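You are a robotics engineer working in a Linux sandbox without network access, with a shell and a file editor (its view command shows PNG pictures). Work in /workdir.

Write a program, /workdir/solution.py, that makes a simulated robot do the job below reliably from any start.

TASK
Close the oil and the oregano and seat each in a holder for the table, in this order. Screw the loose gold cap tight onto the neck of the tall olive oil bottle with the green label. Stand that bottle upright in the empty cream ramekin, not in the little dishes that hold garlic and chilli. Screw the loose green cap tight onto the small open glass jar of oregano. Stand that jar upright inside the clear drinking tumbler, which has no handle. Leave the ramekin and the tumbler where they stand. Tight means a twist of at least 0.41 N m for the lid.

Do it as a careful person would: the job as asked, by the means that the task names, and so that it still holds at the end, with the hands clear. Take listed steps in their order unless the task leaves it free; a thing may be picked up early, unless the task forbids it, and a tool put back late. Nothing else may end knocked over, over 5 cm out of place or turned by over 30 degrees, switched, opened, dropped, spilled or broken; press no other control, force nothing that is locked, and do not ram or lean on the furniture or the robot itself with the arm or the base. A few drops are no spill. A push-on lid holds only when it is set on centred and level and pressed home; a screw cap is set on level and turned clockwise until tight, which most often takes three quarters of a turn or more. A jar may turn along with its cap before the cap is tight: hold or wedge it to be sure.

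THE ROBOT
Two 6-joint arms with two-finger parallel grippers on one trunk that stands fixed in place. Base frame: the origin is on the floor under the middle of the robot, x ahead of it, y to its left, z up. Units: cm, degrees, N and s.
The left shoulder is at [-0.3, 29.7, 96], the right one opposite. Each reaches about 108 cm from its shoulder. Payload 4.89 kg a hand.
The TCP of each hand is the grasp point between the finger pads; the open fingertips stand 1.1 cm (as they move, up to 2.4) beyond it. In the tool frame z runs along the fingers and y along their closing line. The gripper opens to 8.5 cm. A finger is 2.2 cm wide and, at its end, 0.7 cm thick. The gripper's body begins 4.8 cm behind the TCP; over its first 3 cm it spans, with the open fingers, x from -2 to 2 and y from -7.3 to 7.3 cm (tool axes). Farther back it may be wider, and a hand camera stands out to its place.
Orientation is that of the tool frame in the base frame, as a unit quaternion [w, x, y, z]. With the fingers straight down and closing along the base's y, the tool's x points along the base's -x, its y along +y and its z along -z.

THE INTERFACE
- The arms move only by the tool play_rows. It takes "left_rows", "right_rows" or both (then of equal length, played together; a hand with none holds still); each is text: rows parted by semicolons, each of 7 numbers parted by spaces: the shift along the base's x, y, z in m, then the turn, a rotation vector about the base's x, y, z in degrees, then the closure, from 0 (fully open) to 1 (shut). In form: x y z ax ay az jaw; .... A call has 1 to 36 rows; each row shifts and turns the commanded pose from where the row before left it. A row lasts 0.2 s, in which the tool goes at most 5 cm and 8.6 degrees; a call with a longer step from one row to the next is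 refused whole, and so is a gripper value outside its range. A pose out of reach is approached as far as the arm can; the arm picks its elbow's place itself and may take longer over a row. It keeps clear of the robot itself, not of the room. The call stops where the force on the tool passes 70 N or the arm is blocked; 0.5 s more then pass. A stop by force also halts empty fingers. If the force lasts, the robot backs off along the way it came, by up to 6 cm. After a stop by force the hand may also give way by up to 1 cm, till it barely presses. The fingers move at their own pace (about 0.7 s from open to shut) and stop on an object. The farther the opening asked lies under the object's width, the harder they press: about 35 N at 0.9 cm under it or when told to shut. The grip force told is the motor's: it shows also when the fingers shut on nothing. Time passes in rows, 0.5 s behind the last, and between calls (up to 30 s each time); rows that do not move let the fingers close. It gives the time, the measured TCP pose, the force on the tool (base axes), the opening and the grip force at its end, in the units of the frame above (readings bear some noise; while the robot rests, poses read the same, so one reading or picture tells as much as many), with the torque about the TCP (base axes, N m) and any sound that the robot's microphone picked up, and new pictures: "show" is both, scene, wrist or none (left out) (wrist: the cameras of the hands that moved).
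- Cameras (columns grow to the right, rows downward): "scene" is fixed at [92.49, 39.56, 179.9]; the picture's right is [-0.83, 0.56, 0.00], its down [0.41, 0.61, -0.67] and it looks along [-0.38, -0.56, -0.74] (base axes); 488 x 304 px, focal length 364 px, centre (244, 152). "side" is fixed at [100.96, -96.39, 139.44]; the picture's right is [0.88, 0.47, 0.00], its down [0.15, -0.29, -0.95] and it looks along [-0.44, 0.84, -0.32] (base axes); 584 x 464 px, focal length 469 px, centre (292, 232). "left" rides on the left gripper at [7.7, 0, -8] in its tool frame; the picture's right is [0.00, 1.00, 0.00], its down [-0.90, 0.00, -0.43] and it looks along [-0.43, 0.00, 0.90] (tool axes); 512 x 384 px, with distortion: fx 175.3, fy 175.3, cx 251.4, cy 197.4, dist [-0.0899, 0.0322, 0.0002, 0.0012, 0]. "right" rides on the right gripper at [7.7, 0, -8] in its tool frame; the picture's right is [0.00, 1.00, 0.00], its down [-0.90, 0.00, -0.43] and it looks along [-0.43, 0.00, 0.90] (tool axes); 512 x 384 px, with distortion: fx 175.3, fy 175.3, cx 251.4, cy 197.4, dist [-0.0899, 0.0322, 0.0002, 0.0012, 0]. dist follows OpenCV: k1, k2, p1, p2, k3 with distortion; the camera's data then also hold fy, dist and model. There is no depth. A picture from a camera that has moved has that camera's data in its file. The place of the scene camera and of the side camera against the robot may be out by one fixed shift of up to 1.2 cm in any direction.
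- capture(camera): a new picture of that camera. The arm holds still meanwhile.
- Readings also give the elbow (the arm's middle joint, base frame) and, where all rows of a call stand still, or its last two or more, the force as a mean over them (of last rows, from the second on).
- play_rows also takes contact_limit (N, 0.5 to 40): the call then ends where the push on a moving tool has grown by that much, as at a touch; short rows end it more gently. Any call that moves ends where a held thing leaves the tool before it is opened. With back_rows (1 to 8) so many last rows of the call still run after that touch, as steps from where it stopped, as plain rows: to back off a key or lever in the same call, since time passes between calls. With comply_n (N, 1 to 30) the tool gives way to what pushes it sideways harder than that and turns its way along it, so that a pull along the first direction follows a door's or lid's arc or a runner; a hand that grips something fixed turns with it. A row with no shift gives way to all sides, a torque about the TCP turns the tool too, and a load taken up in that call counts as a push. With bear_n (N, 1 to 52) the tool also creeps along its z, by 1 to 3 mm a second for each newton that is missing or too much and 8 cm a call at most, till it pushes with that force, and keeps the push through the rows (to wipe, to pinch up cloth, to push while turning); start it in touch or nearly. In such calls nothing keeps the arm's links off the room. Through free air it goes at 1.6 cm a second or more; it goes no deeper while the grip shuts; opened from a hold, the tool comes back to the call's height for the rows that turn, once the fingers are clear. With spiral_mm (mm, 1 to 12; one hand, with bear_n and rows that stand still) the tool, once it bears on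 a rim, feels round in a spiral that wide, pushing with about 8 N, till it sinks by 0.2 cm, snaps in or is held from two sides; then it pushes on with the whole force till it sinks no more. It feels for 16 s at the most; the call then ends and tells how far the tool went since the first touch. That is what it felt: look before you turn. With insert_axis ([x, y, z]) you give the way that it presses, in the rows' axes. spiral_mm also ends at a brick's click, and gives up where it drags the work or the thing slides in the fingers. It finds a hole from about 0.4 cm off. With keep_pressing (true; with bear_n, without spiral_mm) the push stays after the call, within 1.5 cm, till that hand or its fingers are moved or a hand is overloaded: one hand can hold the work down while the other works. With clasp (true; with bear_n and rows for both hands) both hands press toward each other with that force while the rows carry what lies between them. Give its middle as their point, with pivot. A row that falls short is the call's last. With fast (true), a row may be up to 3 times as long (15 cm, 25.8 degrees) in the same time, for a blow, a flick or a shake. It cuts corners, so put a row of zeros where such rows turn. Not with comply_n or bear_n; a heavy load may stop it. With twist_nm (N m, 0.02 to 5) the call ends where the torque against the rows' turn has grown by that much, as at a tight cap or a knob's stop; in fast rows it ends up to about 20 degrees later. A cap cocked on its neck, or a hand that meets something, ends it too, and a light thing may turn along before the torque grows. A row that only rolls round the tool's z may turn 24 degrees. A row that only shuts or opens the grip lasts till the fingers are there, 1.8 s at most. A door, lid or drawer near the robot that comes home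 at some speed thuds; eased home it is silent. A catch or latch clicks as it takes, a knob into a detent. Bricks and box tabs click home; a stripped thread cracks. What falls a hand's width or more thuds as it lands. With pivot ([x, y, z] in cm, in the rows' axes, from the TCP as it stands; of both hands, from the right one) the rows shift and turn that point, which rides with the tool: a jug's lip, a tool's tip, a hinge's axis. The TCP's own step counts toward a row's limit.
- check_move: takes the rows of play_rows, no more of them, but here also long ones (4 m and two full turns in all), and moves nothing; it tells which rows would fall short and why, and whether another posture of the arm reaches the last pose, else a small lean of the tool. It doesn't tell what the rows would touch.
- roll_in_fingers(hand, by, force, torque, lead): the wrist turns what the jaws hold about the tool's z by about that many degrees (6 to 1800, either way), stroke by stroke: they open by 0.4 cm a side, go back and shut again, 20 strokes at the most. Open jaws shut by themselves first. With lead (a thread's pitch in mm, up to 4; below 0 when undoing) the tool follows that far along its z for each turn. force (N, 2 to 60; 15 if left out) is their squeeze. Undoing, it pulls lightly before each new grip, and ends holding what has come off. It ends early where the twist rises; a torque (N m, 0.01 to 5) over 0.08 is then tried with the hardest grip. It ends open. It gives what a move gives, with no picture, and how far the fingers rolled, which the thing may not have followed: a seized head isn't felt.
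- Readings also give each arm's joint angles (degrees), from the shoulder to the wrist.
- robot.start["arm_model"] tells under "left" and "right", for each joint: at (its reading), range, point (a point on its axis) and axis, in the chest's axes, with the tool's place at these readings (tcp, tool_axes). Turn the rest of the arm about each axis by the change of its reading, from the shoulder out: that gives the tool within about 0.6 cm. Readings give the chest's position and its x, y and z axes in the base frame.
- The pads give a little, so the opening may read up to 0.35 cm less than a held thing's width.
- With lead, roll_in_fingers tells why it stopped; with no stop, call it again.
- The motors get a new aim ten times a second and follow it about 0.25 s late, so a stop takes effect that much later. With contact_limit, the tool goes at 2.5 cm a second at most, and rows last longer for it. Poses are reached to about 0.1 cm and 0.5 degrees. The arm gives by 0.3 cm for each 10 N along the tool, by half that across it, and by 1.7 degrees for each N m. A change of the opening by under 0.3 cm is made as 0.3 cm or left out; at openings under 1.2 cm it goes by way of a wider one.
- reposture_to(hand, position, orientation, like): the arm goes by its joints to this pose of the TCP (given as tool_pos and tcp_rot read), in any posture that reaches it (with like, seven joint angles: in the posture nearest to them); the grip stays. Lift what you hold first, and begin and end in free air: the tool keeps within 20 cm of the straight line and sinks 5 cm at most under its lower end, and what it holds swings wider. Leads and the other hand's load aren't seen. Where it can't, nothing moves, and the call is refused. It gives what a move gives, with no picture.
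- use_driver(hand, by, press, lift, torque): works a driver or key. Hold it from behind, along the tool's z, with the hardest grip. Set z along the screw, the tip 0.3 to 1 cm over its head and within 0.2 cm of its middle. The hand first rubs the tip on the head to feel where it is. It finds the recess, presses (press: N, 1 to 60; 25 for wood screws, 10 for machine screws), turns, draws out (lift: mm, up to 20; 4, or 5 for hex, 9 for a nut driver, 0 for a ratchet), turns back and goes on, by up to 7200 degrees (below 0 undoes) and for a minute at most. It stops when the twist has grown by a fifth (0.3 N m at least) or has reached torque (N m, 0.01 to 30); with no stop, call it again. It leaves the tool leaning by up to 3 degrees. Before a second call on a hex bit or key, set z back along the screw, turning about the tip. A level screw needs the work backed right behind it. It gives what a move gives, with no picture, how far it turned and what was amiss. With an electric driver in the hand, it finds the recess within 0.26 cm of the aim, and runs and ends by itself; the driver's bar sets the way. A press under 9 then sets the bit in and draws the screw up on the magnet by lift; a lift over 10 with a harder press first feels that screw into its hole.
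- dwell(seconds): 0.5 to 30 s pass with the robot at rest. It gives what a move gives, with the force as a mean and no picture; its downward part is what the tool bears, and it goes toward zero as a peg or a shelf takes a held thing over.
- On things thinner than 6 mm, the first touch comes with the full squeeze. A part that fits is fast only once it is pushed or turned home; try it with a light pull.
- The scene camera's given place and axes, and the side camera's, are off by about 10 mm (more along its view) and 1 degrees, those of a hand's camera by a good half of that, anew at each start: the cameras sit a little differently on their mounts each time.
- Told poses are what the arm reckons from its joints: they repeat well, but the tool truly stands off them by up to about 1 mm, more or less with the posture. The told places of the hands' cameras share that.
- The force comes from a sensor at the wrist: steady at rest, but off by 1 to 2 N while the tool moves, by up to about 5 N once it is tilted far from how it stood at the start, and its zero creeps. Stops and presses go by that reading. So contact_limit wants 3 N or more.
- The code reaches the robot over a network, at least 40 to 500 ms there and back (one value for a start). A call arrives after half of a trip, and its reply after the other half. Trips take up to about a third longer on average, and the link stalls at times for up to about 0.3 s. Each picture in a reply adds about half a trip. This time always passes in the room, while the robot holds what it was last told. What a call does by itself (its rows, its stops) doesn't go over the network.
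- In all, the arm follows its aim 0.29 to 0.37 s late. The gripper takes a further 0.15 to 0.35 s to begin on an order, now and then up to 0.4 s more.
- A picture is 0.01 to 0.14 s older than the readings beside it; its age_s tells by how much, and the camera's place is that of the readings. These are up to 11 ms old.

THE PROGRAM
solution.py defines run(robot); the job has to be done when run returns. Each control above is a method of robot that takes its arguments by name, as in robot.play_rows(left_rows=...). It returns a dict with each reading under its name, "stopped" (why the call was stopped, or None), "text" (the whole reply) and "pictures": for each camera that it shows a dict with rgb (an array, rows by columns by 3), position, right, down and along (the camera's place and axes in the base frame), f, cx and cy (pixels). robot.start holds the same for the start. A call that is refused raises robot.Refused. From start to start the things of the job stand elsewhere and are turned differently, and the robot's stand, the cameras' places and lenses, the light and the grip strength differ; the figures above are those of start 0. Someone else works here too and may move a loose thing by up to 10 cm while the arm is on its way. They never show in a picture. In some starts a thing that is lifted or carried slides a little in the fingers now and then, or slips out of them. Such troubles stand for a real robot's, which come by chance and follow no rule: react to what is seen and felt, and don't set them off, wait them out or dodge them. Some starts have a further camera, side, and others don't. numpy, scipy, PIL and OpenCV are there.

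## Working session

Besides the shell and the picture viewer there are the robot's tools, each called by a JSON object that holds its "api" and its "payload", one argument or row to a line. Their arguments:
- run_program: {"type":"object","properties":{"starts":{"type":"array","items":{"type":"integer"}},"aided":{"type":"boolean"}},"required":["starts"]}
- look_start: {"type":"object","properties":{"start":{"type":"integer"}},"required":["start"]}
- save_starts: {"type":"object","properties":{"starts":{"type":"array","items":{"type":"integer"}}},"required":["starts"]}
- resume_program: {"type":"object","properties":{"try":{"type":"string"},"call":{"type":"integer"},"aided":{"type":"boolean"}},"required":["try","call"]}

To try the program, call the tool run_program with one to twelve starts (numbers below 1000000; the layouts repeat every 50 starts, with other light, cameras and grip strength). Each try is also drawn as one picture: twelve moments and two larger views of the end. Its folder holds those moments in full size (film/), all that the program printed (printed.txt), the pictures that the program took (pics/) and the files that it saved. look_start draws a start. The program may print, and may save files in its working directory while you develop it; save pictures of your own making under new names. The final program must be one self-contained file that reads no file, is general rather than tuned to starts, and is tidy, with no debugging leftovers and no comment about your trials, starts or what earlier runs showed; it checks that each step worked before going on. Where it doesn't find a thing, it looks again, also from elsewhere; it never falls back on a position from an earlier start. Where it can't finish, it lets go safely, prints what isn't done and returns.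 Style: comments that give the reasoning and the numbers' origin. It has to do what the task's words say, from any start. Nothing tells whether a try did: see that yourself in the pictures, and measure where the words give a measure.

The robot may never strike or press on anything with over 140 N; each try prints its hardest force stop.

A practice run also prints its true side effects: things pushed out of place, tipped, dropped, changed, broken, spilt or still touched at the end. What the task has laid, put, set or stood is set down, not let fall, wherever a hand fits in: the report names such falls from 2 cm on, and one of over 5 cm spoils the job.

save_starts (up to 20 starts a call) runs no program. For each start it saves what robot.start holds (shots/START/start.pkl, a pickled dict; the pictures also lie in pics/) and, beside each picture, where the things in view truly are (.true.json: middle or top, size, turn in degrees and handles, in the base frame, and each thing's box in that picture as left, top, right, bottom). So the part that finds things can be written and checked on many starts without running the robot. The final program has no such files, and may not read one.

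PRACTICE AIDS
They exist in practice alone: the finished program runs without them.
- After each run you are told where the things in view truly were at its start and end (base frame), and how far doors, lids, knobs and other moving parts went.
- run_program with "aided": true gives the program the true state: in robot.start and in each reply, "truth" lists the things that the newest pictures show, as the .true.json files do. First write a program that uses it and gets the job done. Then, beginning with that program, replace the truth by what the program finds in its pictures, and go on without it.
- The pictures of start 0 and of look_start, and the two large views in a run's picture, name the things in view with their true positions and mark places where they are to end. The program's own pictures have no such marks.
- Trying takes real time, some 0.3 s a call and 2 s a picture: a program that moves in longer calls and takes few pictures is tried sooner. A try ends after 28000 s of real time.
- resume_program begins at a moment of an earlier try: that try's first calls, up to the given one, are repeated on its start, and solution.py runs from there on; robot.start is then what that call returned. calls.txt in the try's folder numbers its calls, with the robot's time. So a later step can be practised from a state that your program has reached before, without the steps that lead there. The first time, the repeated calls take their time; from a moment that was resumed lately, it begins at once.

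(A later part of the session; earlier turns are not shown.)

View /workdir/v/a.png

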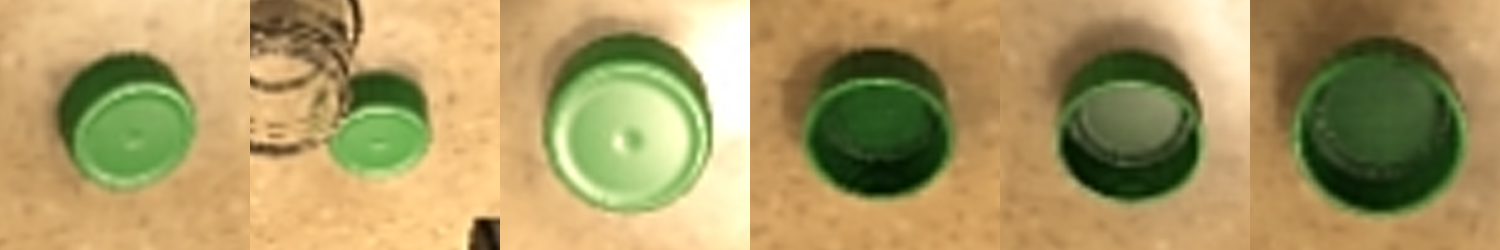

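```bash
cd /workdir; ls; wc -l src/*.py; cat build.sh hexp.sh; cat src/p1_head.py src/p2_view.py src/p3_shapes.py
```

```text
__pycache__
build.sh
dev
dump.py
exp.sh
hexp.sh
lying.sh
mont.py
pics
plan_all.sh
runs
shots
solution.py
src
src_old
src_v1
src_v2
src_v3
start0
v
  132 src/p1_head.py
  186 src/p2_view.py
  190 src/p3_shapes.py
  164 src/p4_arm.py
  339 src/p5_plan.py
  211 src/p6_eyes.py
  463 src/p7_job.py
 1685 total
#!/bin/bash
cd /workdir; cat src/p*.py > solution.py
[ "$1" = dev ] && cat dev/harness.py >> solution.py
python3 -m py_compile solution.py; wc -l solution.py
#!/bin/sh
cd /workdir; cat src/p*.py dev/harness.py dev/$1.py > solution.py; python3 -m py_compile solution.py
"""Cap the oil bottle and the oregano jar, and stand them in the ramekin and the tumbler.

The left hand is the vice: held level, it grips the bottle and then the jar from the side.
The right hand works from above: it fetches the caps, screws them on and carries the jar.
Everything is found with the two hand cameras, whose mounts are calibrated on the spot.
Lengths are in cm and angles in degrees, in the base frame, unless a comment says otherwise.
A pose is a pair: a point and a matrix whose columns are the axes.
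"""
import collections
import contextlib
import itertools
import math
import typing

import cv2
import numpy as np
from scipy import ndimage
from scipy.optimize import least_squares
from scipy.sparse import csgraph
from scipy.spatial.transform import Rotation

LEFT, RIGHT = "left", "right"
OTHER = {LEFT: RIGHT, RIGHT: LEFT}
UP = np.array([0.0, 0.0, 1.0])
COUNTER = 91.4  # a standard 36-inch worktop
OPEN = 8.5  # the gripper's full opening


class Trouble(Exception):
    """A step did not go as planned."""


class Stopped(Trouble):
    """A move through free air was stopped by force."""


# ---------------------------------------------------------------- geometry

def unit(v):
    v = np.asarray(v, float)
    return v / (np.linalg.norm(v, axis=-1, keepdims=True) + 1e-12)


def dist(a, b):
    return float(np.linalg.norm(np.subtract(a, b)))


def heading(yaw):
    return np.array([math.cos(math.radians(yaw)), math.sin(math.radians(yaw)), 0.0])


def bearing(v):
    return math.degrees(math.atan2(v[1], v[0]))


def wrap(angle, period=360.0):
    return (angle + period / 2) % period - period / 2


def above(points, height):
    """The points at this height over the counter that have the x and y of the given ones."""
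    flat = np.asarray(points, float)[..., :2]
    return np.concatenate([flat, np.full(flat.shape[:-1] + (1,), COUNTER + height)], -1)


def ground_grid(x_range, y_range, step):
    """Points on the counter, as a map whose rows run along x and whose columns run along y."""
    return above(np.dstack(np.meshgrid(np.arange(*x_range, step), np.arange(*y_range, step), indexing="ij")), 0)


def turn(rotvec):
    return cv2.Rodrigues(np.radians(np.asarray(rotvec, float)))[0]


def turn_between(frame, goal):
    return np.degrees(cv2.Rodrigues(goal @ frame.T)[0].ravel())


def slant(axes):
    """The angle between a thing's own z and the vertical."""
    return math.degrees(math.acos(np.clip(axes[2, 2], -1, 1)))


def lies(axes):
    return slant(axes) > 45


def lying(yaw):
    """The axes of a thing on its side, with its top toward the heading yaw."""
    return turn([0, 0, yaw]) @ turn([0, 90, 0])


def righting(axes):
    """The least turn that stands a thing with these axes upright."""
    return turn(unit(np.cross(axes[:, 2], UP)) * slant(axes))


def top_frame(yaw, lean=0.0):
    """Fingers down and leaning toward the heading yaw, the camera behind them."""
    return turn([0, 0, yaw]) @ turn([0, -lean, 0]) @ np.diag([-1.0, 1.0, -1.0])


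def side_frame(yaw, dip=0.0):
    """Fingers along the heading yaw and dipping under the level, the camera on top."""
    return top_frame(yaw, 90.0 - dip) @ np.diag([-1.0, -1.0, 1.0])


def shifted(pose, shift):
    return pose[0] + shift, pose[1]


def backed(pose, distance):
    """The tool's pose drawn back along its fingers."""
    return shifted(pose, -distance * pose[1][:, 2])


def between(start, goal, share):
    return start[0] + (goal[0] - start[0]) * share, turn(turn_between(start[1], goal[1]) * share) @ start[1]


def stepped(poses, step, swing):
    """Poses along the straight ways through the given ones, at most `step` and `swing` apart."""
    path = [poses[0]]
    for start, goal in zip(poses, poses[1:]):
        count = max(dist(start[0], goal[0]) / step, np.linalg.norm(turn_between(start[1], goal[1])) / swing, 1)
        path += [between(start, goal, share) for share in np.linspace(0, 1, math.ceil(count) + 1)[1:]]
    return path


def tip_reach(gap):
    """How far the fingertips stand beyond the TCP: they swing on an arc, from 1.1 to 2.45."""
    return math.sqrt(5.7 ** 2 - (gap / 2 - 0.5) ** 2) - 3.2


# ---------------------------------------------------------------- pictures

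def mounted(told, error):
    """A camera's place and axes (rows), given a shift and a turn of its mount in its own axes."""
    place, axes = told
    return place + error[:3] @ axes, turn(error[3:]).T @ axes


class View:
    """A hand camera's picture, with the corrected place of the camera."""

    def __init__(self, picture, hand, pose, gap, other_arm):
        self.hand, self.pose, self.gap, self.other_arm = hand, pose, gap, other_arm
        self.rgb = np.ascontiguousarray(picture["rgb"], np.uint8)
        self.told = (np.array(picture["position"], float),
                     np.array([picture[k] for k in ("right", "down", "along")], float))
        self.place, self.axes = self.told
        # The told centre counts from the picture's corner, OpenCV from the first pixel's middle.
        self.lens = np.array([[picture["f"], 0, picture["cx"] - 0.5],
                              [0, picture.get("fy", picture["f"]), picture["cy"] - 0.5], [0, 0, 1]])
        self.warp = [float(k) for k in picture.get("dist", np.zeros(5))]

        # On a square-root scale an edge counts nearly alike in the shade and in the glare.
        tone = cv2.GaussianBlur(np.sqrt(self.rgb.astype(np.float32) / 255), (0, 0), 0.6)
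        self.grey = tone.mean(2)
        gx = cv2.Scharr(tone, cv2.CV_32F, 1, 0) / 32
        gy = cv2.Scharr(tone, cv2.CV_32F, 0, 1) / 32
        # The gradient with its angle doubled, so that both flanks of a thin line add up.
        self.edges = np.dstack([(gx * gx - gy * gy).mean(2), (2 * gx * gy).mean(2), (gx * gx + gy * gy).mean(2)])
        self.grain = float(np.percentile(self.edges[:220, :, 2], 40))  # the fingers begin at row 220
        self.set_mount(np.zeros(6))

    def set_mount(self, error):
        self.place, self.axes = mounted(self.told, error)
        self.clear = self._clear_of_robot()
        self._fields = {}

    def project(self, points):
        """Pixels of points; those behind or far beside the camera land off the picture."""
        local = (np.asarray(points, np.float32) - self.place.astype(np.float32)) @ self.axes.T.astype(np.float32)
        depth = np.maximum(local[..., 2], 0.05)
        x, y = local[..., 0] / depth, local[..., 1] / depth
        r2 = np.minimum(x * x + y * y, 6)
        k1, k2, p1, p2, k3 = self.warp
        (fx, _, cx), (_, fy, cy) = self.lens[:2].tolist()
        gain = 1 + r2 * (k1 + r2 * (k2 + r2 * k3))
        u = fx * (x * gain + 2 * p1 * x * y + p2 * (r2 + 2 * x * x)) + cx
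        v = fy * (y * gain + 2 * p2 * x * y + p1 * (r2 + 2 * y * y)) + cy
        return np.clip(np.stack([u, v], -1), -2000, 2500)

    @staticmethod
    def sample(image, pixels):
        """Image values at pixels of any shape; zero off the picture."""
        flat = np.asarray(pixels, np.float32).reshape(-1, 2)
        padded = np.zeros((-(-len(flat) // 512) * 512, 2), np.float32)  # remap takes no long sides
        padded[:len(flat)] = flat
        values = cv2.remap(image, padded.reshape(-1, 512, 2), None, cv2.INTER_LINEAR)
        return values.reshape(len(padded), -1)[:len(flat)].reshape(pixels.shape[:-1] + image.shape[2:])

    def _clear_of_robot(self):
        """1 where the picture shows the room, 0 where it shows the robot."""
        mask = np.ones(self.grey.shape, np.uint8)
        (tcp, frame), half, tip = self.pose, self.gap / 2, tip_reach(self.gap)
        # One side of the gripper, traced in its own pictures, as outlines (y, z) with a
        # half width: pad, linkage, palm.
        parts = [([(half, tip), (half + 0.8, tip), (half + 1.4, tip - 4), (half, tip - 4)], 1.15),
                 ([(half + 0.2, tip - 3.8), (half + 3, tip - 4.2), (half + 3.2, tip - 5), (5.5, -8), (0.8, -6.5)], 2.0),
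                 ([(0, -4.6), (3.2, -4.6), (3.2, -8), (0, -8)], 1.6)]
        outlines = [tcp + np.array([(x, side * y, z) for y, z in outline for x in (-width, width)]) @ frame.T
                    for (outline, width), side in itertools.product(parts, (-1, 1))]
        circle = np.array([heading(a)[:2] for a in range(0, 360, 45)])
        for centre, radius in zip(self.other_arm[:, :3], self.other_arm[:, 3]):
            if (centre - self.place) @ self.axes[2] > radius:
                outlines.append(centre + radius * circle @ unit(np.cross(centre - self.place, self.axes[:2])))
        for outline in outlines:
            cv2.fillConvexPoly(mask, cv2.convexHull(self.project(outline).astype(np.int32)), 0)
        return cv2.erode(mask, np.ones((7, 7), np.uint8), borderValue=0).astype(np.float32)

    def hide(self, shape, pose):
        """Leave out the part of the picture that a thing covers."""
        foot, axes = pose
        points, _ = shape.outline(((self.place - foot) @ axes)[None])
        cv2.fillConvexPoly(self.clear, cv2.convexHull(self.project(points[0] @ axes.T + foot).astype(np.int32)), 0)
        self._fields = {}

    def field(self, blur):
        """Per pixel: the edge's doubled direction (length up to 1 for a clean edge) and `clear`."""
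        if blur not in self._fields:
            edges = cv2.GaussianBlur(self.edges, (0, 0), blur)
            # Three times the grain's energy halves an edge's vote: specks count for little.
            share = self.clear / (edges[..., 2] + 3 * self.grain + 1e-9)
            self._fields[blur] = np.dstack([edges[..., 0] * share, edges[..., 1] * share, self.clear])
        return self._fields[blur]


class Speckle:
    """What the counter's speckle tells: the cameras' mount errors, and where the counter begins.

    Laid flat on the counter, all pictures must show a patch of it at the same place. The
    arms' poses are good to 0.1, so the offsets that remain are due to the mounts.
    """

    STEP, PATCH = 0.2, 15  # cm a pixel (about what the cameras resolve); half a patch in pixels

    def __init__(self):
        self.grid = ground_grid((46, 112), (-66, 66), self.STEP)  # all that the hands can reach
        self.error = {LEFT: np.zeros(6), RIGHT: np.zeros(6)}
        self.cameras, self.maps, self.matches = [], [], np.zeros((0, 8))

    def _flatten(self, view):
        """The picture's fine pattern as a map of the counter, and where that map is valid."""
        pixels = view.project(self.grid)
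        flat = view.sample(view.grey, pixels)
        band = cv2.GaussianBlur(flat, (0, 0), 0.7) - cv2.GaussianBlur(flat, (0, 0), 2.5)
        band /= np.sqrt(cv2.GaussianBlur(band * band, (0, 0), 4) + 1e-6)
        # Farther than 55 the speckle is too fine for the camera.
        valid = (view.sample(view.clear, pixels) > 0.99) & (np.linalg.norm(self.grid - view.place, axis=2) < 55)
        return band * valid, valid.astype(np.uint8)

    def _add(self, view, search):
        """Match a view with the earlier ones: rows of two views' numbers and their rays."""
        band, valid = self._flatten(view)
        half, wide, rows = self.PATCH, self.PATCH + search, []
        whole = cv2.erode(valid, np.ones((2 * half + 1,) * 2, np.uint8), borderValue=0)
        for number, earlier, its_whole, place, axes in self.maps:
            for r, c in np.argwhere((whole & its_whole)[wide:-wide:20, wide:-wide:20]) * 20 + wide:
                fit = cv2.matchTemplate(band[r - wide:r + wide + 1, c - wide:c + wide + 1],
                                        earlier[r - half:r + half + 1, c - half:c + half + 1], cv2.TM_CCOEFF_NORMED)
                _, peak, _, (v, u) = cv2.minMaxLoc(fit)
                if peak < 0.3 or not (0 < u < 2 * search and 0 < v < 2 * search):
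                    continue
                rivals = fit.copy()
                rivals[max(u - 2, 0):u + 3, max(v - 2, 0):v + 3] = 0
                # A straight edge matches all along itself: only a lone peak counts.
                if rivals.max() < 0.65 * peak:
                    sides = fit[[u - 1, u + 1], v], fit[u, [v - 1, v + 1]]
                    fine = [(b - a) / (2 * (2 * peak - a - b) + 1e-9) for a, b in sides]
                    there = self.grid[r, c] + np.r_[np.add([u, v], fine) - search, 0] * self.STEP
                    rows.append([number, len(self.cameras), *axes @ (self.grid[r, c] - place),
                                 *view.axes @ (there - view.place)])
        self.matches = np.vstack([self.matches, np.reshape(rows, (-1, 8))])
        # The first dozen views cover the whole counter; the last few overlap most with the next.
        self.maps = self.maps[:12] + self.maps[12:][-3:] + [(len(self.cameras), band, whole, view.place, view.axes)]
        self.cameras.append((view.hand, view.told))

    def _offsets(self, errors):
        """How far apart each matched patch lies in its two pictures, with these mount errors."""
        poses = [mounted(told, errors[:6] if hand == LEFT else errors[6:12]) for hand, told in self.cameras]
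        places, axes = (np.array(part) for part in zip(*poses))
        spots = []
        for side in (0, 1):
            index = self.matches[:, side].astype(int)
            rays = np.einsum("nk,nkl->nl", self.matches[:, 2 + 3 * side:5 + 3 * side], axes[index])
            drop = COUNTER + errors[12] - places[index, 2:]
            spots.append(places[index, :2] + rays[:, :2] * drop / rays[:, 2:])
        return (spots[0] - spots[1]).ravel()

    def correct(self, views, search=5, scatter=0.07):
        """Take new views into the calibration, and put their cameras right."""
        for view in views:
            view.set_mount(self.error[view.hand])
            self._add(view, search)
        if len(self.matches) >= 40:
            # A weak prior holds the mounts near the told ones, and the counter near its height.
            errors = least_squares(lambda e: np.r_[self._offsets(e), 0.1 * e],
                                   np.r_[self.error[LEFT], self.error[RIGHT], 0], loss="cauchy", f_scale=scatter,
                                   ftol=1e-5).x
            self.error = {LEFT: errors[:6], RIGHT: errors[6:12]}
            for view in views:
                view.set_mount(self.error[view.hand])

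    def start(self, views):
        """Calibrate from scratch. Raw mounts put a patch up to 3 cm apart, corrected ones under 0.6."""
        for search, scatter in ((16, 0.2), (5, 0.07)):
            self.cameras, self.maps, self.matches = [], [], np.zeros((0, 8))
            self.correct(views, search, scatter)

    def front_edge(self, views):
        """The x from which on the views agree: before it they show the floor, each differently."""
        bands, valid = (np.array(part, np.float32) for part in zip(*map(self._flatten, views)))
        count = valid.sum(0)
        agreeing = (bands.sum(0) ** 2 - (bands ** 2).sum(0)).sum(1)
        share = ndimage.uniform_filter1d(agreeing / np.maximum((count * (count - 1)).sum(1), 100), 5)
        return float(self.grid[np.argmax(share > 0.5 * share.max()), 0, 0]) + 0.5


# ---------------------------------------------------------------- outlines

SQUARE, BODY, BODY_CORNER = "square", 5.9, 1.2  # the bottle's body: its width, its corners' radius


class Shape:
    """A thing's outline as a camera would see it, to be scored against the edges in pictures.

    tiers: (radius, top) of the upright cylinders that enclose it.
    rings: (radius, height, part, points), where part is "all" or the half "near" or "far".
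    walls: (radius, height, radius, height, points a side).
    A radius of SQUARE stands for the bottle's body.
    """

    def __init__(self, tiers, rings, walls):
        self.tiers, self.rings, self.walls = tiers, rings, walls
        self.radius, self.height = tiers[0][0], tiers[-1][1]
        self.square = any(wall[0] is SQUARE for wall in walls)

    def capped(self, cap, top):
        """This outline with a cap on it, whose top is at the given height."""
        foot = top - cap.height
        return Shape(self.tiers + [(cap.radius, top)],
                     [ring for ring in self.rings if ring[1] < foot] + [(r, z + foot, *more) for r, z, *more in cap.rings],
                     [wall for wall in self.walls if wall[3] < foot]
                     + [(r0, z0 + foot, r1, z1 + foot, count) for r0, z0, r1, z1, count in cap.walls])

    def front(self):
        """The part of a holder's outline that a thing standing in it does not hide."""
        rings = [(radius, height, "near", min(count, 12)) for radius, height, part, count in self.rings if part != "far"]
        return Shape(self.tiers, rings, self.walls)

    def outline(self, eye):
        """Points and tangents for cameras at `eye` (n x 3), all in the thing's own axes."""
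        toward = np.arctan2(eye[:, 1:2], eye[:, :1])
        away = np.hypot(eye[:, :1], eye[:, 1:2]) + 1e-6
        points, tangents = [], []

        def add(to, *parts):
            to.append(np.stack(np.broadcast_arrays(*parts, toward)[:3], -1))

        for radius, height, part, count in self.rings:
            share = (np.arange(count) + 0.5) / count - 0.5
            if radius is SQUARE:
                # The edges of the two faces that are turned to the camera.
                first = np.floor(toward / (np.pi / 2)) * np.pi / 2
                for face in (first + 0 * share, first + np.pi / 2 + 0 * share):
                    cos, sin, side = np.cos(face), np.sin(face), share * (BODY - 2 * BODY_CORNER)
                    add(points, BODY / 2 * cos - side * sin, BODY / 2 * sin + side * cos, height)
                    add(tangents, -sin, cos, 0)
            else:
                middle, span = {"all": (0, 2 * np.pi), "near": (0, 2.6), "far": (np.pi, 2.6)}[part]
                angle = toward + middle + span * share
                add(points, radius * np.cos(angle), radius * np.sin(angle), height)
                add(tangents, -np.sin(angle), np.cos(angle), 0)
        for (r0, z0, r1, z1, count), side in itertools.product(self.walls, (-1, 1)):
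            share = (np.arange(count) + 0.5) / count
            # The wall shows its edge where the line of sight grazes it.
            angle = toward + side * np.arccos(np.minimum((3.5 if r0 is SQUARE else r0) / away, 1)) + 0 * share
            cos, sin, height = np.cos(angle), np.sin(angle), z0 + (z1 - z0) * share
            if r0 is SQUARE:
                inner = BODY / 2 - BODY_CORNER
                add(points, inner * np.sign(cos) + BODY_CORNER * cos, inner * np.sign(sin) + BODY_CORNER * sin, height)
                add(tangents, 0 * cos, 0, 1)
            else:
                radius, (out, up) = r0 + (r1 - r0) * share, unit([r1 - r0, z1 - z0])
                add(points, radius * cos, radius * sin, height)
                add(tangents, out * cos, out * sin, up)
        return np.concatenate(points, 1), np.concatenate(tangents, 1)

    def votes(self, view, feet, axes, blur):
        """For each foot and outline point: how well the edge there agrees, and if it is in view."""
        points, tangents = self.outline((view.place - feet) @ axes)
        points = points @ axes.T + feet[:, None]
        pixels = view.project(points)
        du, dv = np.moveaxis(view.project(points + 0.1 * tangents @ axes.T) - pixels, -1, 0)
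        field = view.sample(view.field(blur), pixels)
        agree = (field[..., 0] * (dv * dv - du * du) - 2 * field[..., 1] * du * dv) / (du * du + dv * dv + 1e-9)
        return agree, field[..., 2]

    def score(self, views, feet, axes, blur=0.7):
        """The mean agreement: 0 by chance, 1 for a clean outline. Near views count for more."""
        feet = np.reshape(feet, (-1, 3))
        middles = feet + self.height / 2 * axes[:, 2]
        total, weight = np.zeros(len(feet)), np.zeros(len(feet))
        for view in views:
            trust = np.minimum(30 / np.linalg.norm(middles - view.place, axis=1), 1) ** 2
            inside = np.abs(view.project(middles) - view.lens[:2, 2]).max(1) < 330
            use = np.flatnonzero(inside & (trust > 0.15))
            if len(use):
                agree, seen = self.votes(view, feet[use], axes, blur)
                # A sliver of an outline fits any straight edge: views count in full from half of it on.
                share = trust[use] * np.clip(4 * seen.mean(1) - 1, 0, 1)
                total[use] += share * agree.mean(1)
                weight[use] += share * seen.mean(1)
        # What only a far view shows must not win on a few lucky points.
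        return total / np.maximum(weight, 0.3 * len(views) ** 0.6)

    def fit(self, views, pose, reach, swing=0.0):
        """Close in on the best pose; returns its score and the pose.

        The thing may shift by `reach` along x and y and, where that would show, turn by `swing`
        about its middle. Each round searches a finer lattice in sharper edges.
        """
        foot, axes = pose
        half = self.height / 2 * axes[:, 2]
        swing *= self.square or lies(axes)
        lattice = np.array(list(itertools.product(range(-5, 6), range(-5, 6), [0])))

        def moved(shift, angle):
            return foot + shift + half - turn(UP * angle) @ half, turn(UP * angle) @ axes

        shift, angle, best = np.zeros(3), 0.0, 0.0
        for step, share, blur in ((reach / 5, 1 / 4, 1.4), (max(reach / 20, 0.04), 1 / 10, 0.9), (0.02, 1 / 30, 0.7)):
            shifts = shift + step * lattice
            angles = angle + share * swing * np.arange(-4, 5) if swing else [angle]
            scores = np.array([self.score(views, *moved(shifts, a), blur) for a in angles])
            # Where the views cannot tell poses apart, the one nearest the expected pose wins.
            odds = scores - 0.02 * (shifts ** 2).sum(1) - 0.005 * np.square(np.divide(angles, 10))[:, None]
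            a, s = np.unravel_index(odds.argmax(), odds.shape)
            shift, angle, best = shifts[s], angles[a], float(scores[a, s])
        return best, moved(shift, angle)


# Sizes as measured between the fingers; rings and walls as they best match close pictures.
SHAPES = {
    "bottle": Shape([(3.9, 22.0), (1.5, 28.8)],
                    [(SQUARE, 0.45, "near", 5), (1.3, 26.7, "near", 3), (1.25, 28.8, "all", 8)],
                    [(SQUARE, 0.8, SQUARE, 18.5, 12), (2.8, 20.45, 1.55, 22.3, 2), (1.25, 23.5, 1.25, 26.3, 4)]),
    "tumbler": Shape([(4.0, 9.2)], [(3.85, 9.15, "all", 36), (3.35, 0.0, "near", 5)], [(3.35, 0.3, 3.9, 7.5, 6)]),
    "ramekin": Shape([(4.5, 4.6)],
                     [(4.35, 4.5, "all", 20), (4.0, 4.6, "all", 16), (3.6, 1.0, "far", 8), (4.2, 0.1, "near", 8)],
                     [(4.15, 0.5, 4.4, 4.2, 3)]),
    "green cap": Shape([(1.95, 1.8)], [(1.8, 1.75, "all", 16), (1.95, 0.1, "near", 8)], [(1.95, 0.3, 1.95, 1.5, 2)]),
    "gold cap": Shape([(1.65, 2.0)], [(1.52, 1.95, "all", 16), (1.52, 0.0, "near", 8)], [(1.6, 0.3, 1.6, 1.7, 2)]),
    "jar": Shape([(2.15, 10.0)],
                 [(1.65, 10.0, "far", 8), (1.48, 10.0, "near", 5), (2.1, 0.4, "near", 6), (2.05, 5.55, "near", 3)],
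                 [(2.1, 0.3, 2.1, 7.5, 10), (1.85, 8.4, 1.72, 9.8, 2)]),
}


def tint(views, middle, radius, around):
    """How a round patch differs from the counter around it: logs of green/red, blue/red and red.

    Glare hides colours in the views from straight above, so the middle one of the views decides.
    """
    ring = np.array([heading(a) for a in range(0, 360, 30)])
    found = []
    for view in views:
        colours = []
        for points in (middle + np.vstack([ring * radius, ring * radius / 2]), above(middle, 0) + ring * around):
            pixels = view.project(points)
            seen = view.sample(view.clear, pixels) > 0.9
            if seen.mean() > 0.5:
                red, green, blue = np.log(view.sample(view.rgb, pixels)[seen] + 12.0).T
                colours.append(np.median([green - red, blue - red, red], axis=1))
        if len(colours) == 2 and dist(view.place, middle) < 60:
            found.append(colours[0] - colours[1])
    return np.median(found, axis=0) if found else np.zeros(3)


def wrong_colour(name, views, pose, height):
    """From 0 to 1: how much the colours speak against a thing of this height at this pose.

    Against the beige counter the green cap has a green/red of 0.6 and the gold one a blue/red
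    of -0.7. The cream ramekin is bluer than the counter; the dish of garlic is yellower, and
    the dish of chilli much darker.
    """
    foot, axes = pose
    if name == "ramekin":
        _, blue, red = tint(views, above(foot, 2.5), 2, 7)
        return float(np.clip(max((0.04 - blue) / 0.12, (-0.15 - red) / 0.2), 0, 1))
    if name.endswith("cap"):
        green, blue, _ = tint(views, foot + (height - 0.7) * axes[:, 2], 1.1, 3.4)
        off = (0.3 - green) / 0.3 if name == "green cap" else max((blue + 0.3) / 0.4, (green - 0.1) / 0.2)
        return float(np.clip(off, 0, 1))
    return 0.0


def greenness(views, points):
    """For each point, the share of the views that show green there; near views count for more."""
    total, weight = 0, 0.5
    for view in views:
        pixels = view.project(points)
        red, green, _ = np.log(view.sample(view.rgb, pixels) + 12.0).T
        trust = view.sample(view.clear, pixels) * np.minimum(45 / np.linalg.norm(points - view.place, axis=1), 1) ** 2
        total, weight = total + trust * (green > red + 0.1), weight + trust
    return total / weight
```

```bash
cd /workdir; cat src/p4_arm.py src/p5_plan.py
```

```text
# ---------------------------------------------------------------- the arms

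class Arm:
    """One arm's kinematics, from the model that the robot tells, and its bulk as spheres."""

    JOINTS = [0, 1, 3, 4, 5, 6]  # of the seven readings, the third belongs to no joint
    # Elbow up, with the wrist bent the one way for work from above and the other way for
    # work from the side.
    ABOVE, SIDE = [17, -15, 77, 62, 90, 18], [20, 10, 100, 20, -90, 0]

    def __init__(self, start, hand):
        model = start["arm_model"][hand]
        origin, chest = np.array(start["chest position"]), np.array(start["chest axes"])
        self.zero = np.array(model["at"])[self.JOINTS]
        self.limits = np.array(model["range"], float)[self.JOINTS]
        self.points = origin + np.array(model["point"])[self.JOINTS] @ chest
        self.axes = unit(np.array(model["axis"])[self.JOINTS] @ chest)
        self.tcp = origin + np.array(model["tcp"]) @ chest
        self.frame = Rotation.from_matrix((np.array(model["tool_axes"]) @ chest).T).as_matrix()
        self.posture = self.SIDE if hand == LEFT else self.ABOVE

    def chain(self, joints):
        """The tool's pose, and a point and the direction of each joint's axis."""
        rotation, shift, points, axes = np.eye(3), np.zeros(3), [], []
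        for point, axis, angle in zip(self.points, self.axes, joints - self.zero):
            points.append(rotation @ point + shift)
            axes.append(rotation @ axis)
            joint = turn(axis * angle)
            shift = shift + rotation @ (point - joint @ point)
            rotation = rotation @ joint
        return (rotation @ self.tcp + shift, rotation @ self.frame), np.array(points), np.array(axes)

    def solve(self, pose, near=None):
        """Joint angles for a pose, by damped Newton steps; None where it is out of reach."""
        joints = np.array(self.posture if near is None else near, float)
        for _ in range(25):
            (tcp, frame), points, axes = self.chain(joints)
            # 30 cm weigh as much as a radian.
            miss = np.r_[(pose[0] - tcp) / 30, cv2.Rodrigues(pose[1] @ frame.T)[0].ravel()]
            if np.abs(miss).max() < 2e-3:
                return joints
            jacobian = np.c_[np.cross(axes, tcp - points) / 30, axes].T
            step = jacobian.T @ np.linalg.solve(jacobian @ jacobian.T + 1e-4 * np.eye(6), miss)
            joints = np.clip(joints + np.degrees(step) * min(1, 0.5 / np.abs(step).max()), *self.limits.T)
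        return None

    def easy_yaw(self, point):
        """The heading of the hand at this point that leaves the wrist freest: along the arm."""
        return bearing(point - self.points[0]) + (10 if self.posture is self.SIDE else 0)

    def slack(self, joints):
        """Degrees left to the nearest joint limit, and to the wrist's dead points at 0 and 180."""
        bend = joints[4] * np.sign(self.posture[4])
        return min((joints - self.limits[:, 0]).min(), (self.limits[:, 1] - joints).min(), bend - 8, 172 - bend)

    def spheres(self, joints, gap):
        """Rows of x, y, z and radius. The hand's are traced from the other hand's pictures."""
        (tcp, frame), points, axes = self.chain(joints)
        half, tip = gap / 2, tip_reach(gap)
        finger = [(-0.55, half + 0.4, tip - 0.55, 0.65), (0.55, half + 0.4, tip - 0.55, 0.65),
                  (0, half + 0.6, tip - 2.3, 1.2), (0, half + 1.3, tip - 5.3, 2.2), (0, 3.4, -7, 2.4)]
        hand = np.array(finger + [(x, -y, z, r) for x, y, z, r in finger]
                        + [(0, 0, -7, 2.4), (0, 0, -10.5, 3.8), (-3.5, 0, -10.9, 2.2)]  # palm, cable box
                        + [(8, 0, -9.6, 3.2), (4.5, 0, -11, 2.5)]  # camera, bracket
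                        + [(0, 0, z, 4.3) for z in range(-14, -29, -4)])
        # The upper arm runs beside the forearm, in the plane of the shoulder.
        elbow = points[2] + axes[1] * (axes[1] @ (points[1] - points[2]))
        links = [(points[1], elbow, 6.5, 5), (points[2], points[3], 5.5, 8), (points[3], points[4], 5, 3),
                 (points[4], tcp - 24.2 * frame[:, 2], 4.5, 3)]
        return np.vstack([np.c_[tcp + hand[:, :3] @ frame.T, hand[:, 3]]]
                         + [np.c_[np.linspace(a, b, count), [radius] * count] for a, b, radius, count in links])


class Rig:
    """The robot's controls in terms of poses, and its latest readings."""

    def __init__(self, robot):
        self.robot, self.state = robot, dict(robot.start)
        self.arms = {hand: Arm(robot.start, hand) for hand in (LEFT, RIGHT)}
        self.closure = {LEFT: 0.0, RIGHT: 0.0}

    def call(self, control, **arguments):
        try:
            reply = getattr(self.robot, control)(**arguments)
        except self.robot.Refused as refusal:
            raise Trouble(f"{control} was refused: {refusal}") from refusal
        self.state.update(reply)
        return reply

    def pose(self, hand):
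        w, x, y, z = self.state[hand + "_tcp_rot"]
        return np.array(self.state[hand + "_tool_pos"], float), Rotation.from_quat([x, y, z, w]).as_matrix()

    def joints(self, hand):
        return np.array(self.state[hand + "_joint angles"], float)[Arm.JOINTS]

    def gap(self, hand):
        return float(np.clip(self.state[hand + "_finger_gap"], 0, OPEN))

    def spheres(self, hand):
        return self.arms[hand].spheres(self.joints(hand), self.gap(hand))

    def play(self, paths, **options):
        """Play equally long lists of poses, by hand; returns why it was stopped, or None."""
        rows = {hand: [" ".join(f"{v:.6f}" for v in (*(b[0] - a[0]) / 100, *turn_between(a[1], b[1]), self.closure[hand]))
                       for a, b in zip(path, path[1:])] for hand, path in paths.items()}
        for first in range(0, max(map(len, rows.values())), 36):
            texts = {hand + "_rows": ";".join(rows[hand][first:first + 36]) for hand in rows}
            stopped = self.call("play_rows", **texts, **options)["stopped"]
            if stopped:
                return stopped
        return None

    def move(self, hand, *poses, step=4.0, limit=None):
        """Go straight from pose to pose in free air; still rows keep the arm from cutting corners.

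        With a `limit` (N) it goes slowly, and stops where the force changes by that much.
        """
        path = [self.pose(hand)]
        for pose in poses:
            if dist(path[-1][0], pose[0]) > 0.01 or not np.allclose(path[-1][1], pose[1]):
                path += stepped([path[-1], pose], step, 2 * step)[1:] + [pose]
        stopped = self.play({hand: path + path[-1:]}, **({"contact_limit": limit} if limit else {}))
        if stopped:
            raise Stopped(f"the {hand} hand was stopped: {stopped}")
        if dist(self.pose(hand)[0], poses[-1][0]) > 1.0:
            raise Trouble(f"the {hand} hand fell short")

    def move_both(self, goals):
        """Both hands straight to their goals, in the same rows."""
        rows = max(len(stepped([self.pose(hand), goal], 4.5, 8)) for hand, goal in goals.items())
        paths = {hand: [between(self.pose(hand), goal, min(i / (rows - 1), 1)) for i in range(rows + 2)]
                 for hand, goal in goals.items()}
        stopped = self.play(paths)
        if stopped:
            raise Trouble(f"the hands were stopped: {stopped}")

    def place(self, hand, pose):
        """Go to a pose nearby, and take out what the first move leaves over."""
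        for _ in range(2):
            if dist(self.pose(hand)[0], pose[0]) > 0.06 or np.linalg.norm(turn_between(self.pose(hand)[1], pose[1])) > 0.5:
                self.move(hand, pose, step=1.5)

    def feel(self, hand, pose, limit, step=0.3):
        """Creep toward a pose until the push grows by `limit` N; returns whether it was stopped."""
        return bool(self.play({hand: stepped([self.pose(hand), pose], step, 2)}, contact_limit=limit))

    def set_gap(self, hand, gap):
        """Open or shut the fingers; returns the opening that they come to."""
        self.closure[hand] = float(np.clip(1 - gap / OPEN, 0, 1))
        self.play({hand: [self.pose(hand)] * 4})
        return self.gap(hand)

    def reposture(self, hand, pose, posture):
        joints = self.arms[hand].solve(pose, posture)
        x, y, z, w = Rotation.from_matrix(pose[1]).as_quat().tolist()
        self.call("reposture_to", hand=hand, position=pose[0].tolist(), orientation=[w, x, y, z],
                  like=np.insert(joints, 2, 0).tolist())

    def capture(self, hand):
        picture = self.call("capture", camera=hand)["pictures"][hand]
        return View(picture, hand, self.pose(hand), self.gap(hand), self.spheres(OTHER[hand]))


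# ---------------------------------------------------------------- room to move

WIDE = 1.5  # the clearance kept where there is a choice: five times the error of a place
TIGHT = 0.4  # the least clearance that will do for a slow, straight approach
LANE = 9.0  # the length of that approach: it starts clear of the widest thing
LIFT = 0.9  # half of what the pads cover: carried this low, a thing that slides stays between them
HOVER = 1.9  # the room left over a rim: more than a thing can slide and still be held
BLOCKED = -99.0  # the margin of what is out of reach
# Where an idle hand waits: high, and aside of all the work.
REST = {LEFT: (np.array([52.0, 42.0, 132.0]), side_frame(15, 25)), RIGHT: (np.array([46.0, -36.0, 126.0]), top_frame(0))}


class Grip(typing.NamedTuple):
    """How a hand takes a thing."""

    hand: str
    height: float  # of the point at which it grips
    depth: float  # how far beyond the TCP that point lies
    width: float  # of the thing there
    lift: float = LIFT  # how high it has to be able to lift the thing

    @property
    def opening(self):
        """The gap with which the hand comes and goes: 1.2 to spare on either side."""
        return min(self.width + 2.4, OPEN)


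# To hold a vessel against the twist: the bottle over its middle, with the hand above the low
# things, and the jar as low as the hand's cable box allows.
HOLD = {"bottle": Grip(LEFT, 15.5, 0.0, 6.2), "jar": Grip(LEFT, 6.3, 0.4, 4.3)}
# To move a thing about: the open jar by its neck, a cap with the fingertips 0.2 above the counter.
MOVE = {"bottle": HOLD["bottle"], "jar": Grip(RIGHT, 9.3, 1.3, 3.3),
        "gold cap": Grip(RIGHT, 1.1, 1.5, 3.25), "green cap": Grip(RIGHT, 1.1, 1.5, 3.9)}
# To lift a closed vessel into its holder: the heavy bottle by its neck, where the cap lies over
# the fingers, and the jar by its cap, which stays above the tumbler's rim.
HOIST = {"bottle": Grip(LEFT, 25.4, 0.8, 2.7, SHAPES["ramekin"].height + HOVER),
         "jar": Grip(RIGHT, 9.5, 1.0, 3.9, SHAPES["tumbler"].height + HOVER)}
# To set the closed jar up again if it has fallen; the width lies between its body's and its cap's.
RAISE = Grip(RIGHT, 6.3, 1.0, 4.1)


def roomy(options, margin):
    """The options with a wide margin, in their order; then the tight ones, the best first."""
    tight = []
    for option in options:
        room = margin(option)
        if room >= WIDE:
            yield option
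        elif room >= TIGHT:
            tight.append((room, option))
    yield from (option for _, option in sorted(tight, key=lambda entry: -entry[0]))


def best_margin(options, margin):
    """The margin of the roomiest option; more than wide is not looked for."""
    best = BLOCKED
    for option in options:
        best = max(best, margin(option))
        if best >= WIDE:
            break
    return best


class Thing:
    """A thing and its pose (the middle of its foot, its axes), on the counter or in a hand."""

    def __init__(self, name, rig):
        self.name, self.rig = name, rig
        self.shape, self.mouth = SHAPES[name], SHAPES[name].height
        self.hand, self.grip, self.local = None, None, None
        self.screwed = 0.0  # of a cap: by how many degrees it has been turned on
        self.tight = False  # of a vessel: its cap is screwed on
        self.loose = True  # not yet in its holder, and as a holder still empty

    def put(self, pose, hand=None):
        """Note its pose; in a hand it rides with the tool from now on."""
        tcp, frame = self.rig.pose(hand) if hand else (np.zeros(3), np.eye(3))
        self.hand, self.local = hand, (frame.T @ (pose[0] - tcp), frame.T @ pose[1])

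    def pose_with(self, tool):
        return tool[0] + tool[1] @ self.local[0], tool[1] @ self.local[1]

    @property
    def pose(self):
        return self.pose_with(self.rig.pose(self.hand)) if self.hand else self.local

    @property
    def foot(self):
        return self.pose[0]

    @property
    def middle(self):
        return self.at(self.shape.height / 2)

    @property
    def lowest(self):
        """The height of its lowest point over the counter."""
        foot, axes = self.pose
        return foot[2] - self.shape.radius * math.hypot(*axes[:2, 2]) - COUNTER

    def at(self, height):
        """The point of its axis at this height over its foot."""
        foot, axes = self.pose
        return foot + height * axes[:, 2]

    def tool_for(self, foot, yaw=0.0):
        """The tool's pose that holds it upright at `foot`, turned by `yaw` from how it is now."""
        frame = turn(UP * yaw) @ righting(self.pose[1]) @ self.rig.pose(self.hand)[1]
        return foot - frame @ self.local[0], frame

    def spheres(self, pose):
        """Its bulk in a hand: the rim of its foot, and balls up its axis."""
        radius = self.shape.radius
        balls = [(*((radius - 0.3) * heading(a))[:2], 0.3, 0.3) for a in range(0, 360, 30)]
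        bottom = radius
        for radius, top in self.shape.tiers:
            balls += [(0, 0, z, radius) for z in np.arange(bottom, top, radius)]
            bottom = top
        balls = np.array(balls)
        return np.c_[pose[0] + balls[:, :3] @ pose[1].T, balls[:, 3]]


class Planner:
    """Keeps arms and loads off the things, the room and each other."""

    HEADROOM = 11.0  # an idle hand travels above all that is lower than the jar, known or not

    def __init__(self, rig, things):
        self.rig, self.things = rig, things
        self.dishes = []  # what looks like the ramekin but for its colour
        self.edge = 60.0  # the counter's front edge; the survey measures it
        self.chance = np.random.default_rng(0)

    @property
    def strip(self):
        """The x between which loads are carried and set down: behind that lie a board and other flat things."""
        return self.edge + 2.5, self.edge + 24

    def cylinders(self, hand, ignore):
        """Rows of x, y, radius and top for all that is in this hand's way."""
        standing = [t for t in self.things.values() if t.local and t not in ignore and not (hand and t.hand == hand)]
        rows = [(*t.foot[:2], radius, t.foot[2] + top) for t in standing for radius, top in t.shape.tiers]
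        return np.reshape(rows + [(*foot[:2], 4.5, COUNTER + 5) for foot in self.dishes], (-1, 4))

    @staticmethod
    def gaps(spheres, cylinders, others):
        """How far spheres keep from each cylinder, and last from other spheres."""
        beside = np.linalg.norm(spheres[:, None, :2] - cylinders[:, :2], axis=2) - cylinders[:, 2]
        over = spheres[:, 2:3] - cylinders[:, 3]
        apart = np.hypot(np.maximum(beside, 0), np.maximum(over, 0)) + np.minimum(np.maximum(beside, over), 0)
        between = np.linalg.norm(spheres[:, None, :3] - others[:, :3], axis=2) - others[:, 3]
        return np.r_[(apart - spheres[:, 3:]).min(0), (between - spheres[:, 3:]).min()]

    def at_rest(self, hand):
        arm = self.rig.arms[hand]
        return arm.spheres(arm.solve(REST[hand]), OPEN)

    def gauge(self, hand, ignore=(), gap=None, other_arm=None):
        """A function from joint angles to clearances, as things stand; the counter's comes first."""
        arm, cylinders = self.rig.arms[hand], self.cylinders(hand, ignore)
        gap = self.rig.gap(hand) if gap is None else gap
        other_arm = self.rig.spheres(OTHER[hand]) if other_arm is None else other_arm
        loads = [t for t in self.things.values() if t.hand == hand and t not in ignore]

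        def clearances(joints):
            spheres = np.vstack([arm.spheres(joints, gap)]
                                + [t.spheres(t.pose_with(arm.chain(joints)[0])) for t in loads])
            x, y, z, radius = spheres.T
            room = [(z - radius)[x > self.edge - 15].min(initial=200) - COUNTER,
                    (self.edge + 42 - x - radius).min(),  # tall things and a shelf stand behind that
                    (np.maximum(y + 42, 160 - z) - radius).min(),  # the hood over the stove
                    arm.slack(joints) / 8]  # 12 degrees count as wide
            return np.r_[room, self.gaps(spheres, cylinders, other_arm)]
        return clearances

    def margin(self, hand, poses, gauge, floor=0.0):
        """The least clearance at these poses; far below zero if one is out of reach.

        The counter's height is known exactly, so it only has to be cleared by `floor`.
        """
        least, joints = np.inf, None
        for pose in poses:
            joints = self.rig.arms[hand].solve(pose, joints)
            if joints is None:
                return BLOCKED
            height, *clear = gauge(joints)
            least = min(least, *clear) if height >= floor else BLOCKED
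            if least < TIGHT:
                break
        return least

    def grasps(self, thing, grip):
        """Tool poses that grip a thing, the plainest first."""
        hand, height, depth = grip[:3]
        easy = self.rig.arms[hand].easy_yaw(thing.foot)
        if hand == LEFT:
            # The bottle's body is taken by its flat faces. A dip lifts the hand's rear off the counter;
            # but at the neck the fingers are level, or the bottle would hang aslant once its cap lay on them.
            dips = (0,) if grip is HOIST["bottle"] else (4, 20) if grip is HOLD["bottle"] else (4,)
            first, every = (bearing(thing.pose[1][:, 0]), 90) if grip is HOLD["bottle"] else (easy, 10)
            yaws = sorted(wrap(first + np.arange(0, 360, every)), key=lambda yaw: abs(yaw - easy))
            frames = [(side_frame(yaw, dip), 0) for dip in dips for yaw in yaws if -90 < yaw < 70]
        elif grip is RAISE:
            # The more the hand leans back over the cap now, the less it leans once the jar stands.
            # Beside a neighbour, it may have to take the cap itself, or the foot.
            yaw = bearing(-thing.pose[1][:, 2])
            frames = [(frame, rise) for rise in (0, 3.2, -3) for lean in (45, 35, 25, 10, -10, -25, -45)
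                      for frame in (top_frame(yaw, lean), top_frame(yaw + 180, -lean))]
        else:
            # A lean reaches farther, or gets round a neighbour; it lowers a corner of the fingertips.
            frames = [(top_frame(easy + yaw, lean), 0.017 * abs(lean)) for lean in (0, 12, 24, -12, -24, 36)
                      for yaw in sorted(range(-140, 141, 20), key=abs)]
        return [(thing.at(height + rise) - depth * frame[:, 2], frame) for frame, rise in frames]

    def lane(self, thing, grip, ignore=(), other_arm=None):
        """A function that gives the margin of the open hand's straight way to a grip, and of the lift after it."""
        gauge = self.gauge(grip.hand, [thing, *ignore], grip.opening, other_arm)
        return lambda pose: self.margin(
            grip.hand, [backed(pose, LANE * share) for share in (0, 0.5, 1)] + [shifted(pose, UP * grip.lift)], gauge)

    def both_lanes(self, thing, grip, goal):
        """A margin for grasps that also counts the room with the thing upright at the goal, at any yaw."""
        here = self.lane(thing, grip)
        there = self.lane(thing, grip, [t for t in self.things.values() if dist(t.foot[:2], goal[:2]) < 1])
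        upright, by_lean = righting(thing.pose[1]), {}

        def margin(grasp):
            lean = tuple(np.round(upright[2] @ np.c_[grasp[0] - thing.foot, grasp[1]], 2))
            if lean not in by_lean:
                turns = (turn(UP * yaw) @ upright for yaw in sorted(range(-180, 180, 20), key=abs))
                by_lean[lean] = best_margin(((goal + t @ (grasp[0] - thing.foot), t @ grasp[1]) for t in turns), there)
            return by_lean[lean] if by_lean[lean] < TIGHT else min(by_lean[lean], here(grasp))
        return margin

    def spots(self, thing, near):
        """Free places for the thing on the counter's front strip, those close to `near` and roomy first."""
        grid = ground_grid((self.edge + thing.shape.radius + 1.5, self.strip[1]), (-40, 30), 1.5).reshape(-1, 3)
        others = self.cylinders(None, [thing])
        free = (np.linalg.norm(grid[:, None, :2] - others[:, :2], axis=2) - others[:, 2]).min(1) - thing.shape.radius
        if thing.name in HOLD:  # glass keeps as far from the edge as from the other things
            free = np.minimum(free, grid[:, 0] - self.edge - thing.shape.radius)
        cost = np.linalg.norm(grid - above(near, 0), axis=1) - 6 * np.minimum(free, 4)
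        return [grid[i] for i in np.argsort(cost) if free[i] > WIDE]

    def vias(self, arm, start, goal, loads):
        """Poses that a way may lead through: behind and above its ends, and scattered between them."""
        (first, joints), (last, end_joints) = start, goal
        top = max(first[0][2], last[0][2])
        for end, back in itertools.product((first, last), (0, 6, 14)):
            x, y, z = backed(end, back)[0]
            for height in (z, *(top + rise for rise in (0, 3, 7, 11, 16, 24, 31))):
                yield np.array([x, y, height]), end[1]
        chance = self.chance
        for spread in np.linspace(2, 16, 200):
            share = chance.uniform()
            x, y = between(first, last, share)[0][:2] + chance.normal(0, spread, 2)
            # The hand turns the way round that its joints allow, and keeps a load upright.
            frame = turn(UP * chance.normal(0, 2 * spread)) @ arm.chain(joints + (end_joints - joints) * share)[0][1]
            for load in loads:
                if not lies(load.pose[1]):
                    frame = righting(frame @ load.local[1]) @ frame
                ahead = (frame @ load.local[0])[0]
                x = np.clip(x + ahead, *self.strip) - ahead
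            yield np.array([x, y, top + chance.choice([0, 0, 0, 4, 9, 16, 24, 31])]), frame

    def route(self, hand, goal, wide):
        """Poses that lead the hand to its goal with the clearance `wide`, or None.

        The cheapest way through the via poses is tried, and the legs that are blocked are struck out.
        """
        arm, gauge, start = self.rig.arms[hand], self.gauge(hand), self.rig.pose(hand)
        nodes = [(start, self.rig.joints(hand)), (goal, arm.solve(goal))]
        if nodes[1][1] is None:
            return None
        ends = [(pose[0], gauge(joints)) for pose, joints in nodes]
        loads = [t for t in self.things.values() if t.hand == hand]
        wanted = np.full(len(ends[0][1]), wide)
        wanted[0] = min(wide, LIFT) if loads else self.HEADROOM
        reach = [t.pose_with(pose)[0][0] for t in loads for pose in (start, goal)] + list(self.strip)
        nearest, farthest = min(reach) - 0.5, max(reach) + 0.5

        def fits(pose, joints):
            # Tight ends are as they are, but farther from them the way has to widen.
            need = np.min([wanted] + [clear + 0.2 * max(dist(pose[0], point) - 4, 0) for point, clear in ends], 0)
            over_strip = all(nearest < t.pose_with(pose)[0][0] < farthest for t in loads)
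            return joints is not None and over_strip and (gauge(joints) > need - 0.2).all()

        def free(a, b):
            count = len(stepped([a[0], b[0]], 2, 8)) - 1
            # A coarse look along the whole leg finds most blocks sooner.
            for step in sorted(range(1, count), key=lambda n: -(n & -n)):
                pose, guess = between(a[0], b[0], step / count), a[1] + (b[1] - a[1]) * step / count
                joints = arm.solve(pose, guess)
                if not fits(pose, joints) or np.abs(joints - guess).max() > 45:
                    return False
            return True

        if free(*nodes):
            return [goal]
        nodes += [node for node in ((pose, arm.solve(pose)) for pose in self.vias(arm, *nodes, loads)) if fits(*node)]
        points = np.array([pose[0] for pose, _ in nodes])
        # A stop costs 3, and rising costs extra: what is carried low cannot fall far.
        rise = np.maximum(points[:, 2] - points[:2, 2].max(), 0) * (2.0 if loads else 0.1)
        cost = np.linalg.norm(points[:, None] - points, axis=2) + rise + rise[:, None] + 3
        tried = {}
        while len(tried) < 6000:
            before = csgraph.dijkstra(cost, indices=0, return_predecessors=True)[1]
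            if before[1] < 0:
                break
            way = [1]
            while way[0]:
                way.insert(0, before[way[0]])
            for leg in zip(way, way[1:]):
                if leg not in tried:
                    tried[leg] = free(nodes[leg[0]], nodes[leg[1]])
                if not tried[leg]:
                    cost[leg] = cost[leg[::-1]] = np.inf
                    break
            else:
                return [nodes[n][0] for n in way[1:]]
        return None

    def travel(self, hand, goals, step=4.0, limit=None):
        """Go to the first of the goals to which there is a way; returns that goal."""
        failed = []
        for goal in goals:
            # A goal much like one that could not be reached is no better.
            if any(dist(goal[0], point) < 4 and np.linalg.norm(turn_between(frame, goal[1])) < 40 for point, frame in failed):
                continue
            poses = self.route(hand, goal, WIDE) or self.route(hand, goal, WIDE / 2)
            if poses:
                self.rig.move(hand, *poses, step=step, limit=limit)
                return goal
            failed.append(goal)
            if len(failed) == 6:
                break
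        raise Trouble(f"there is no free way for the {hand} hand")
```

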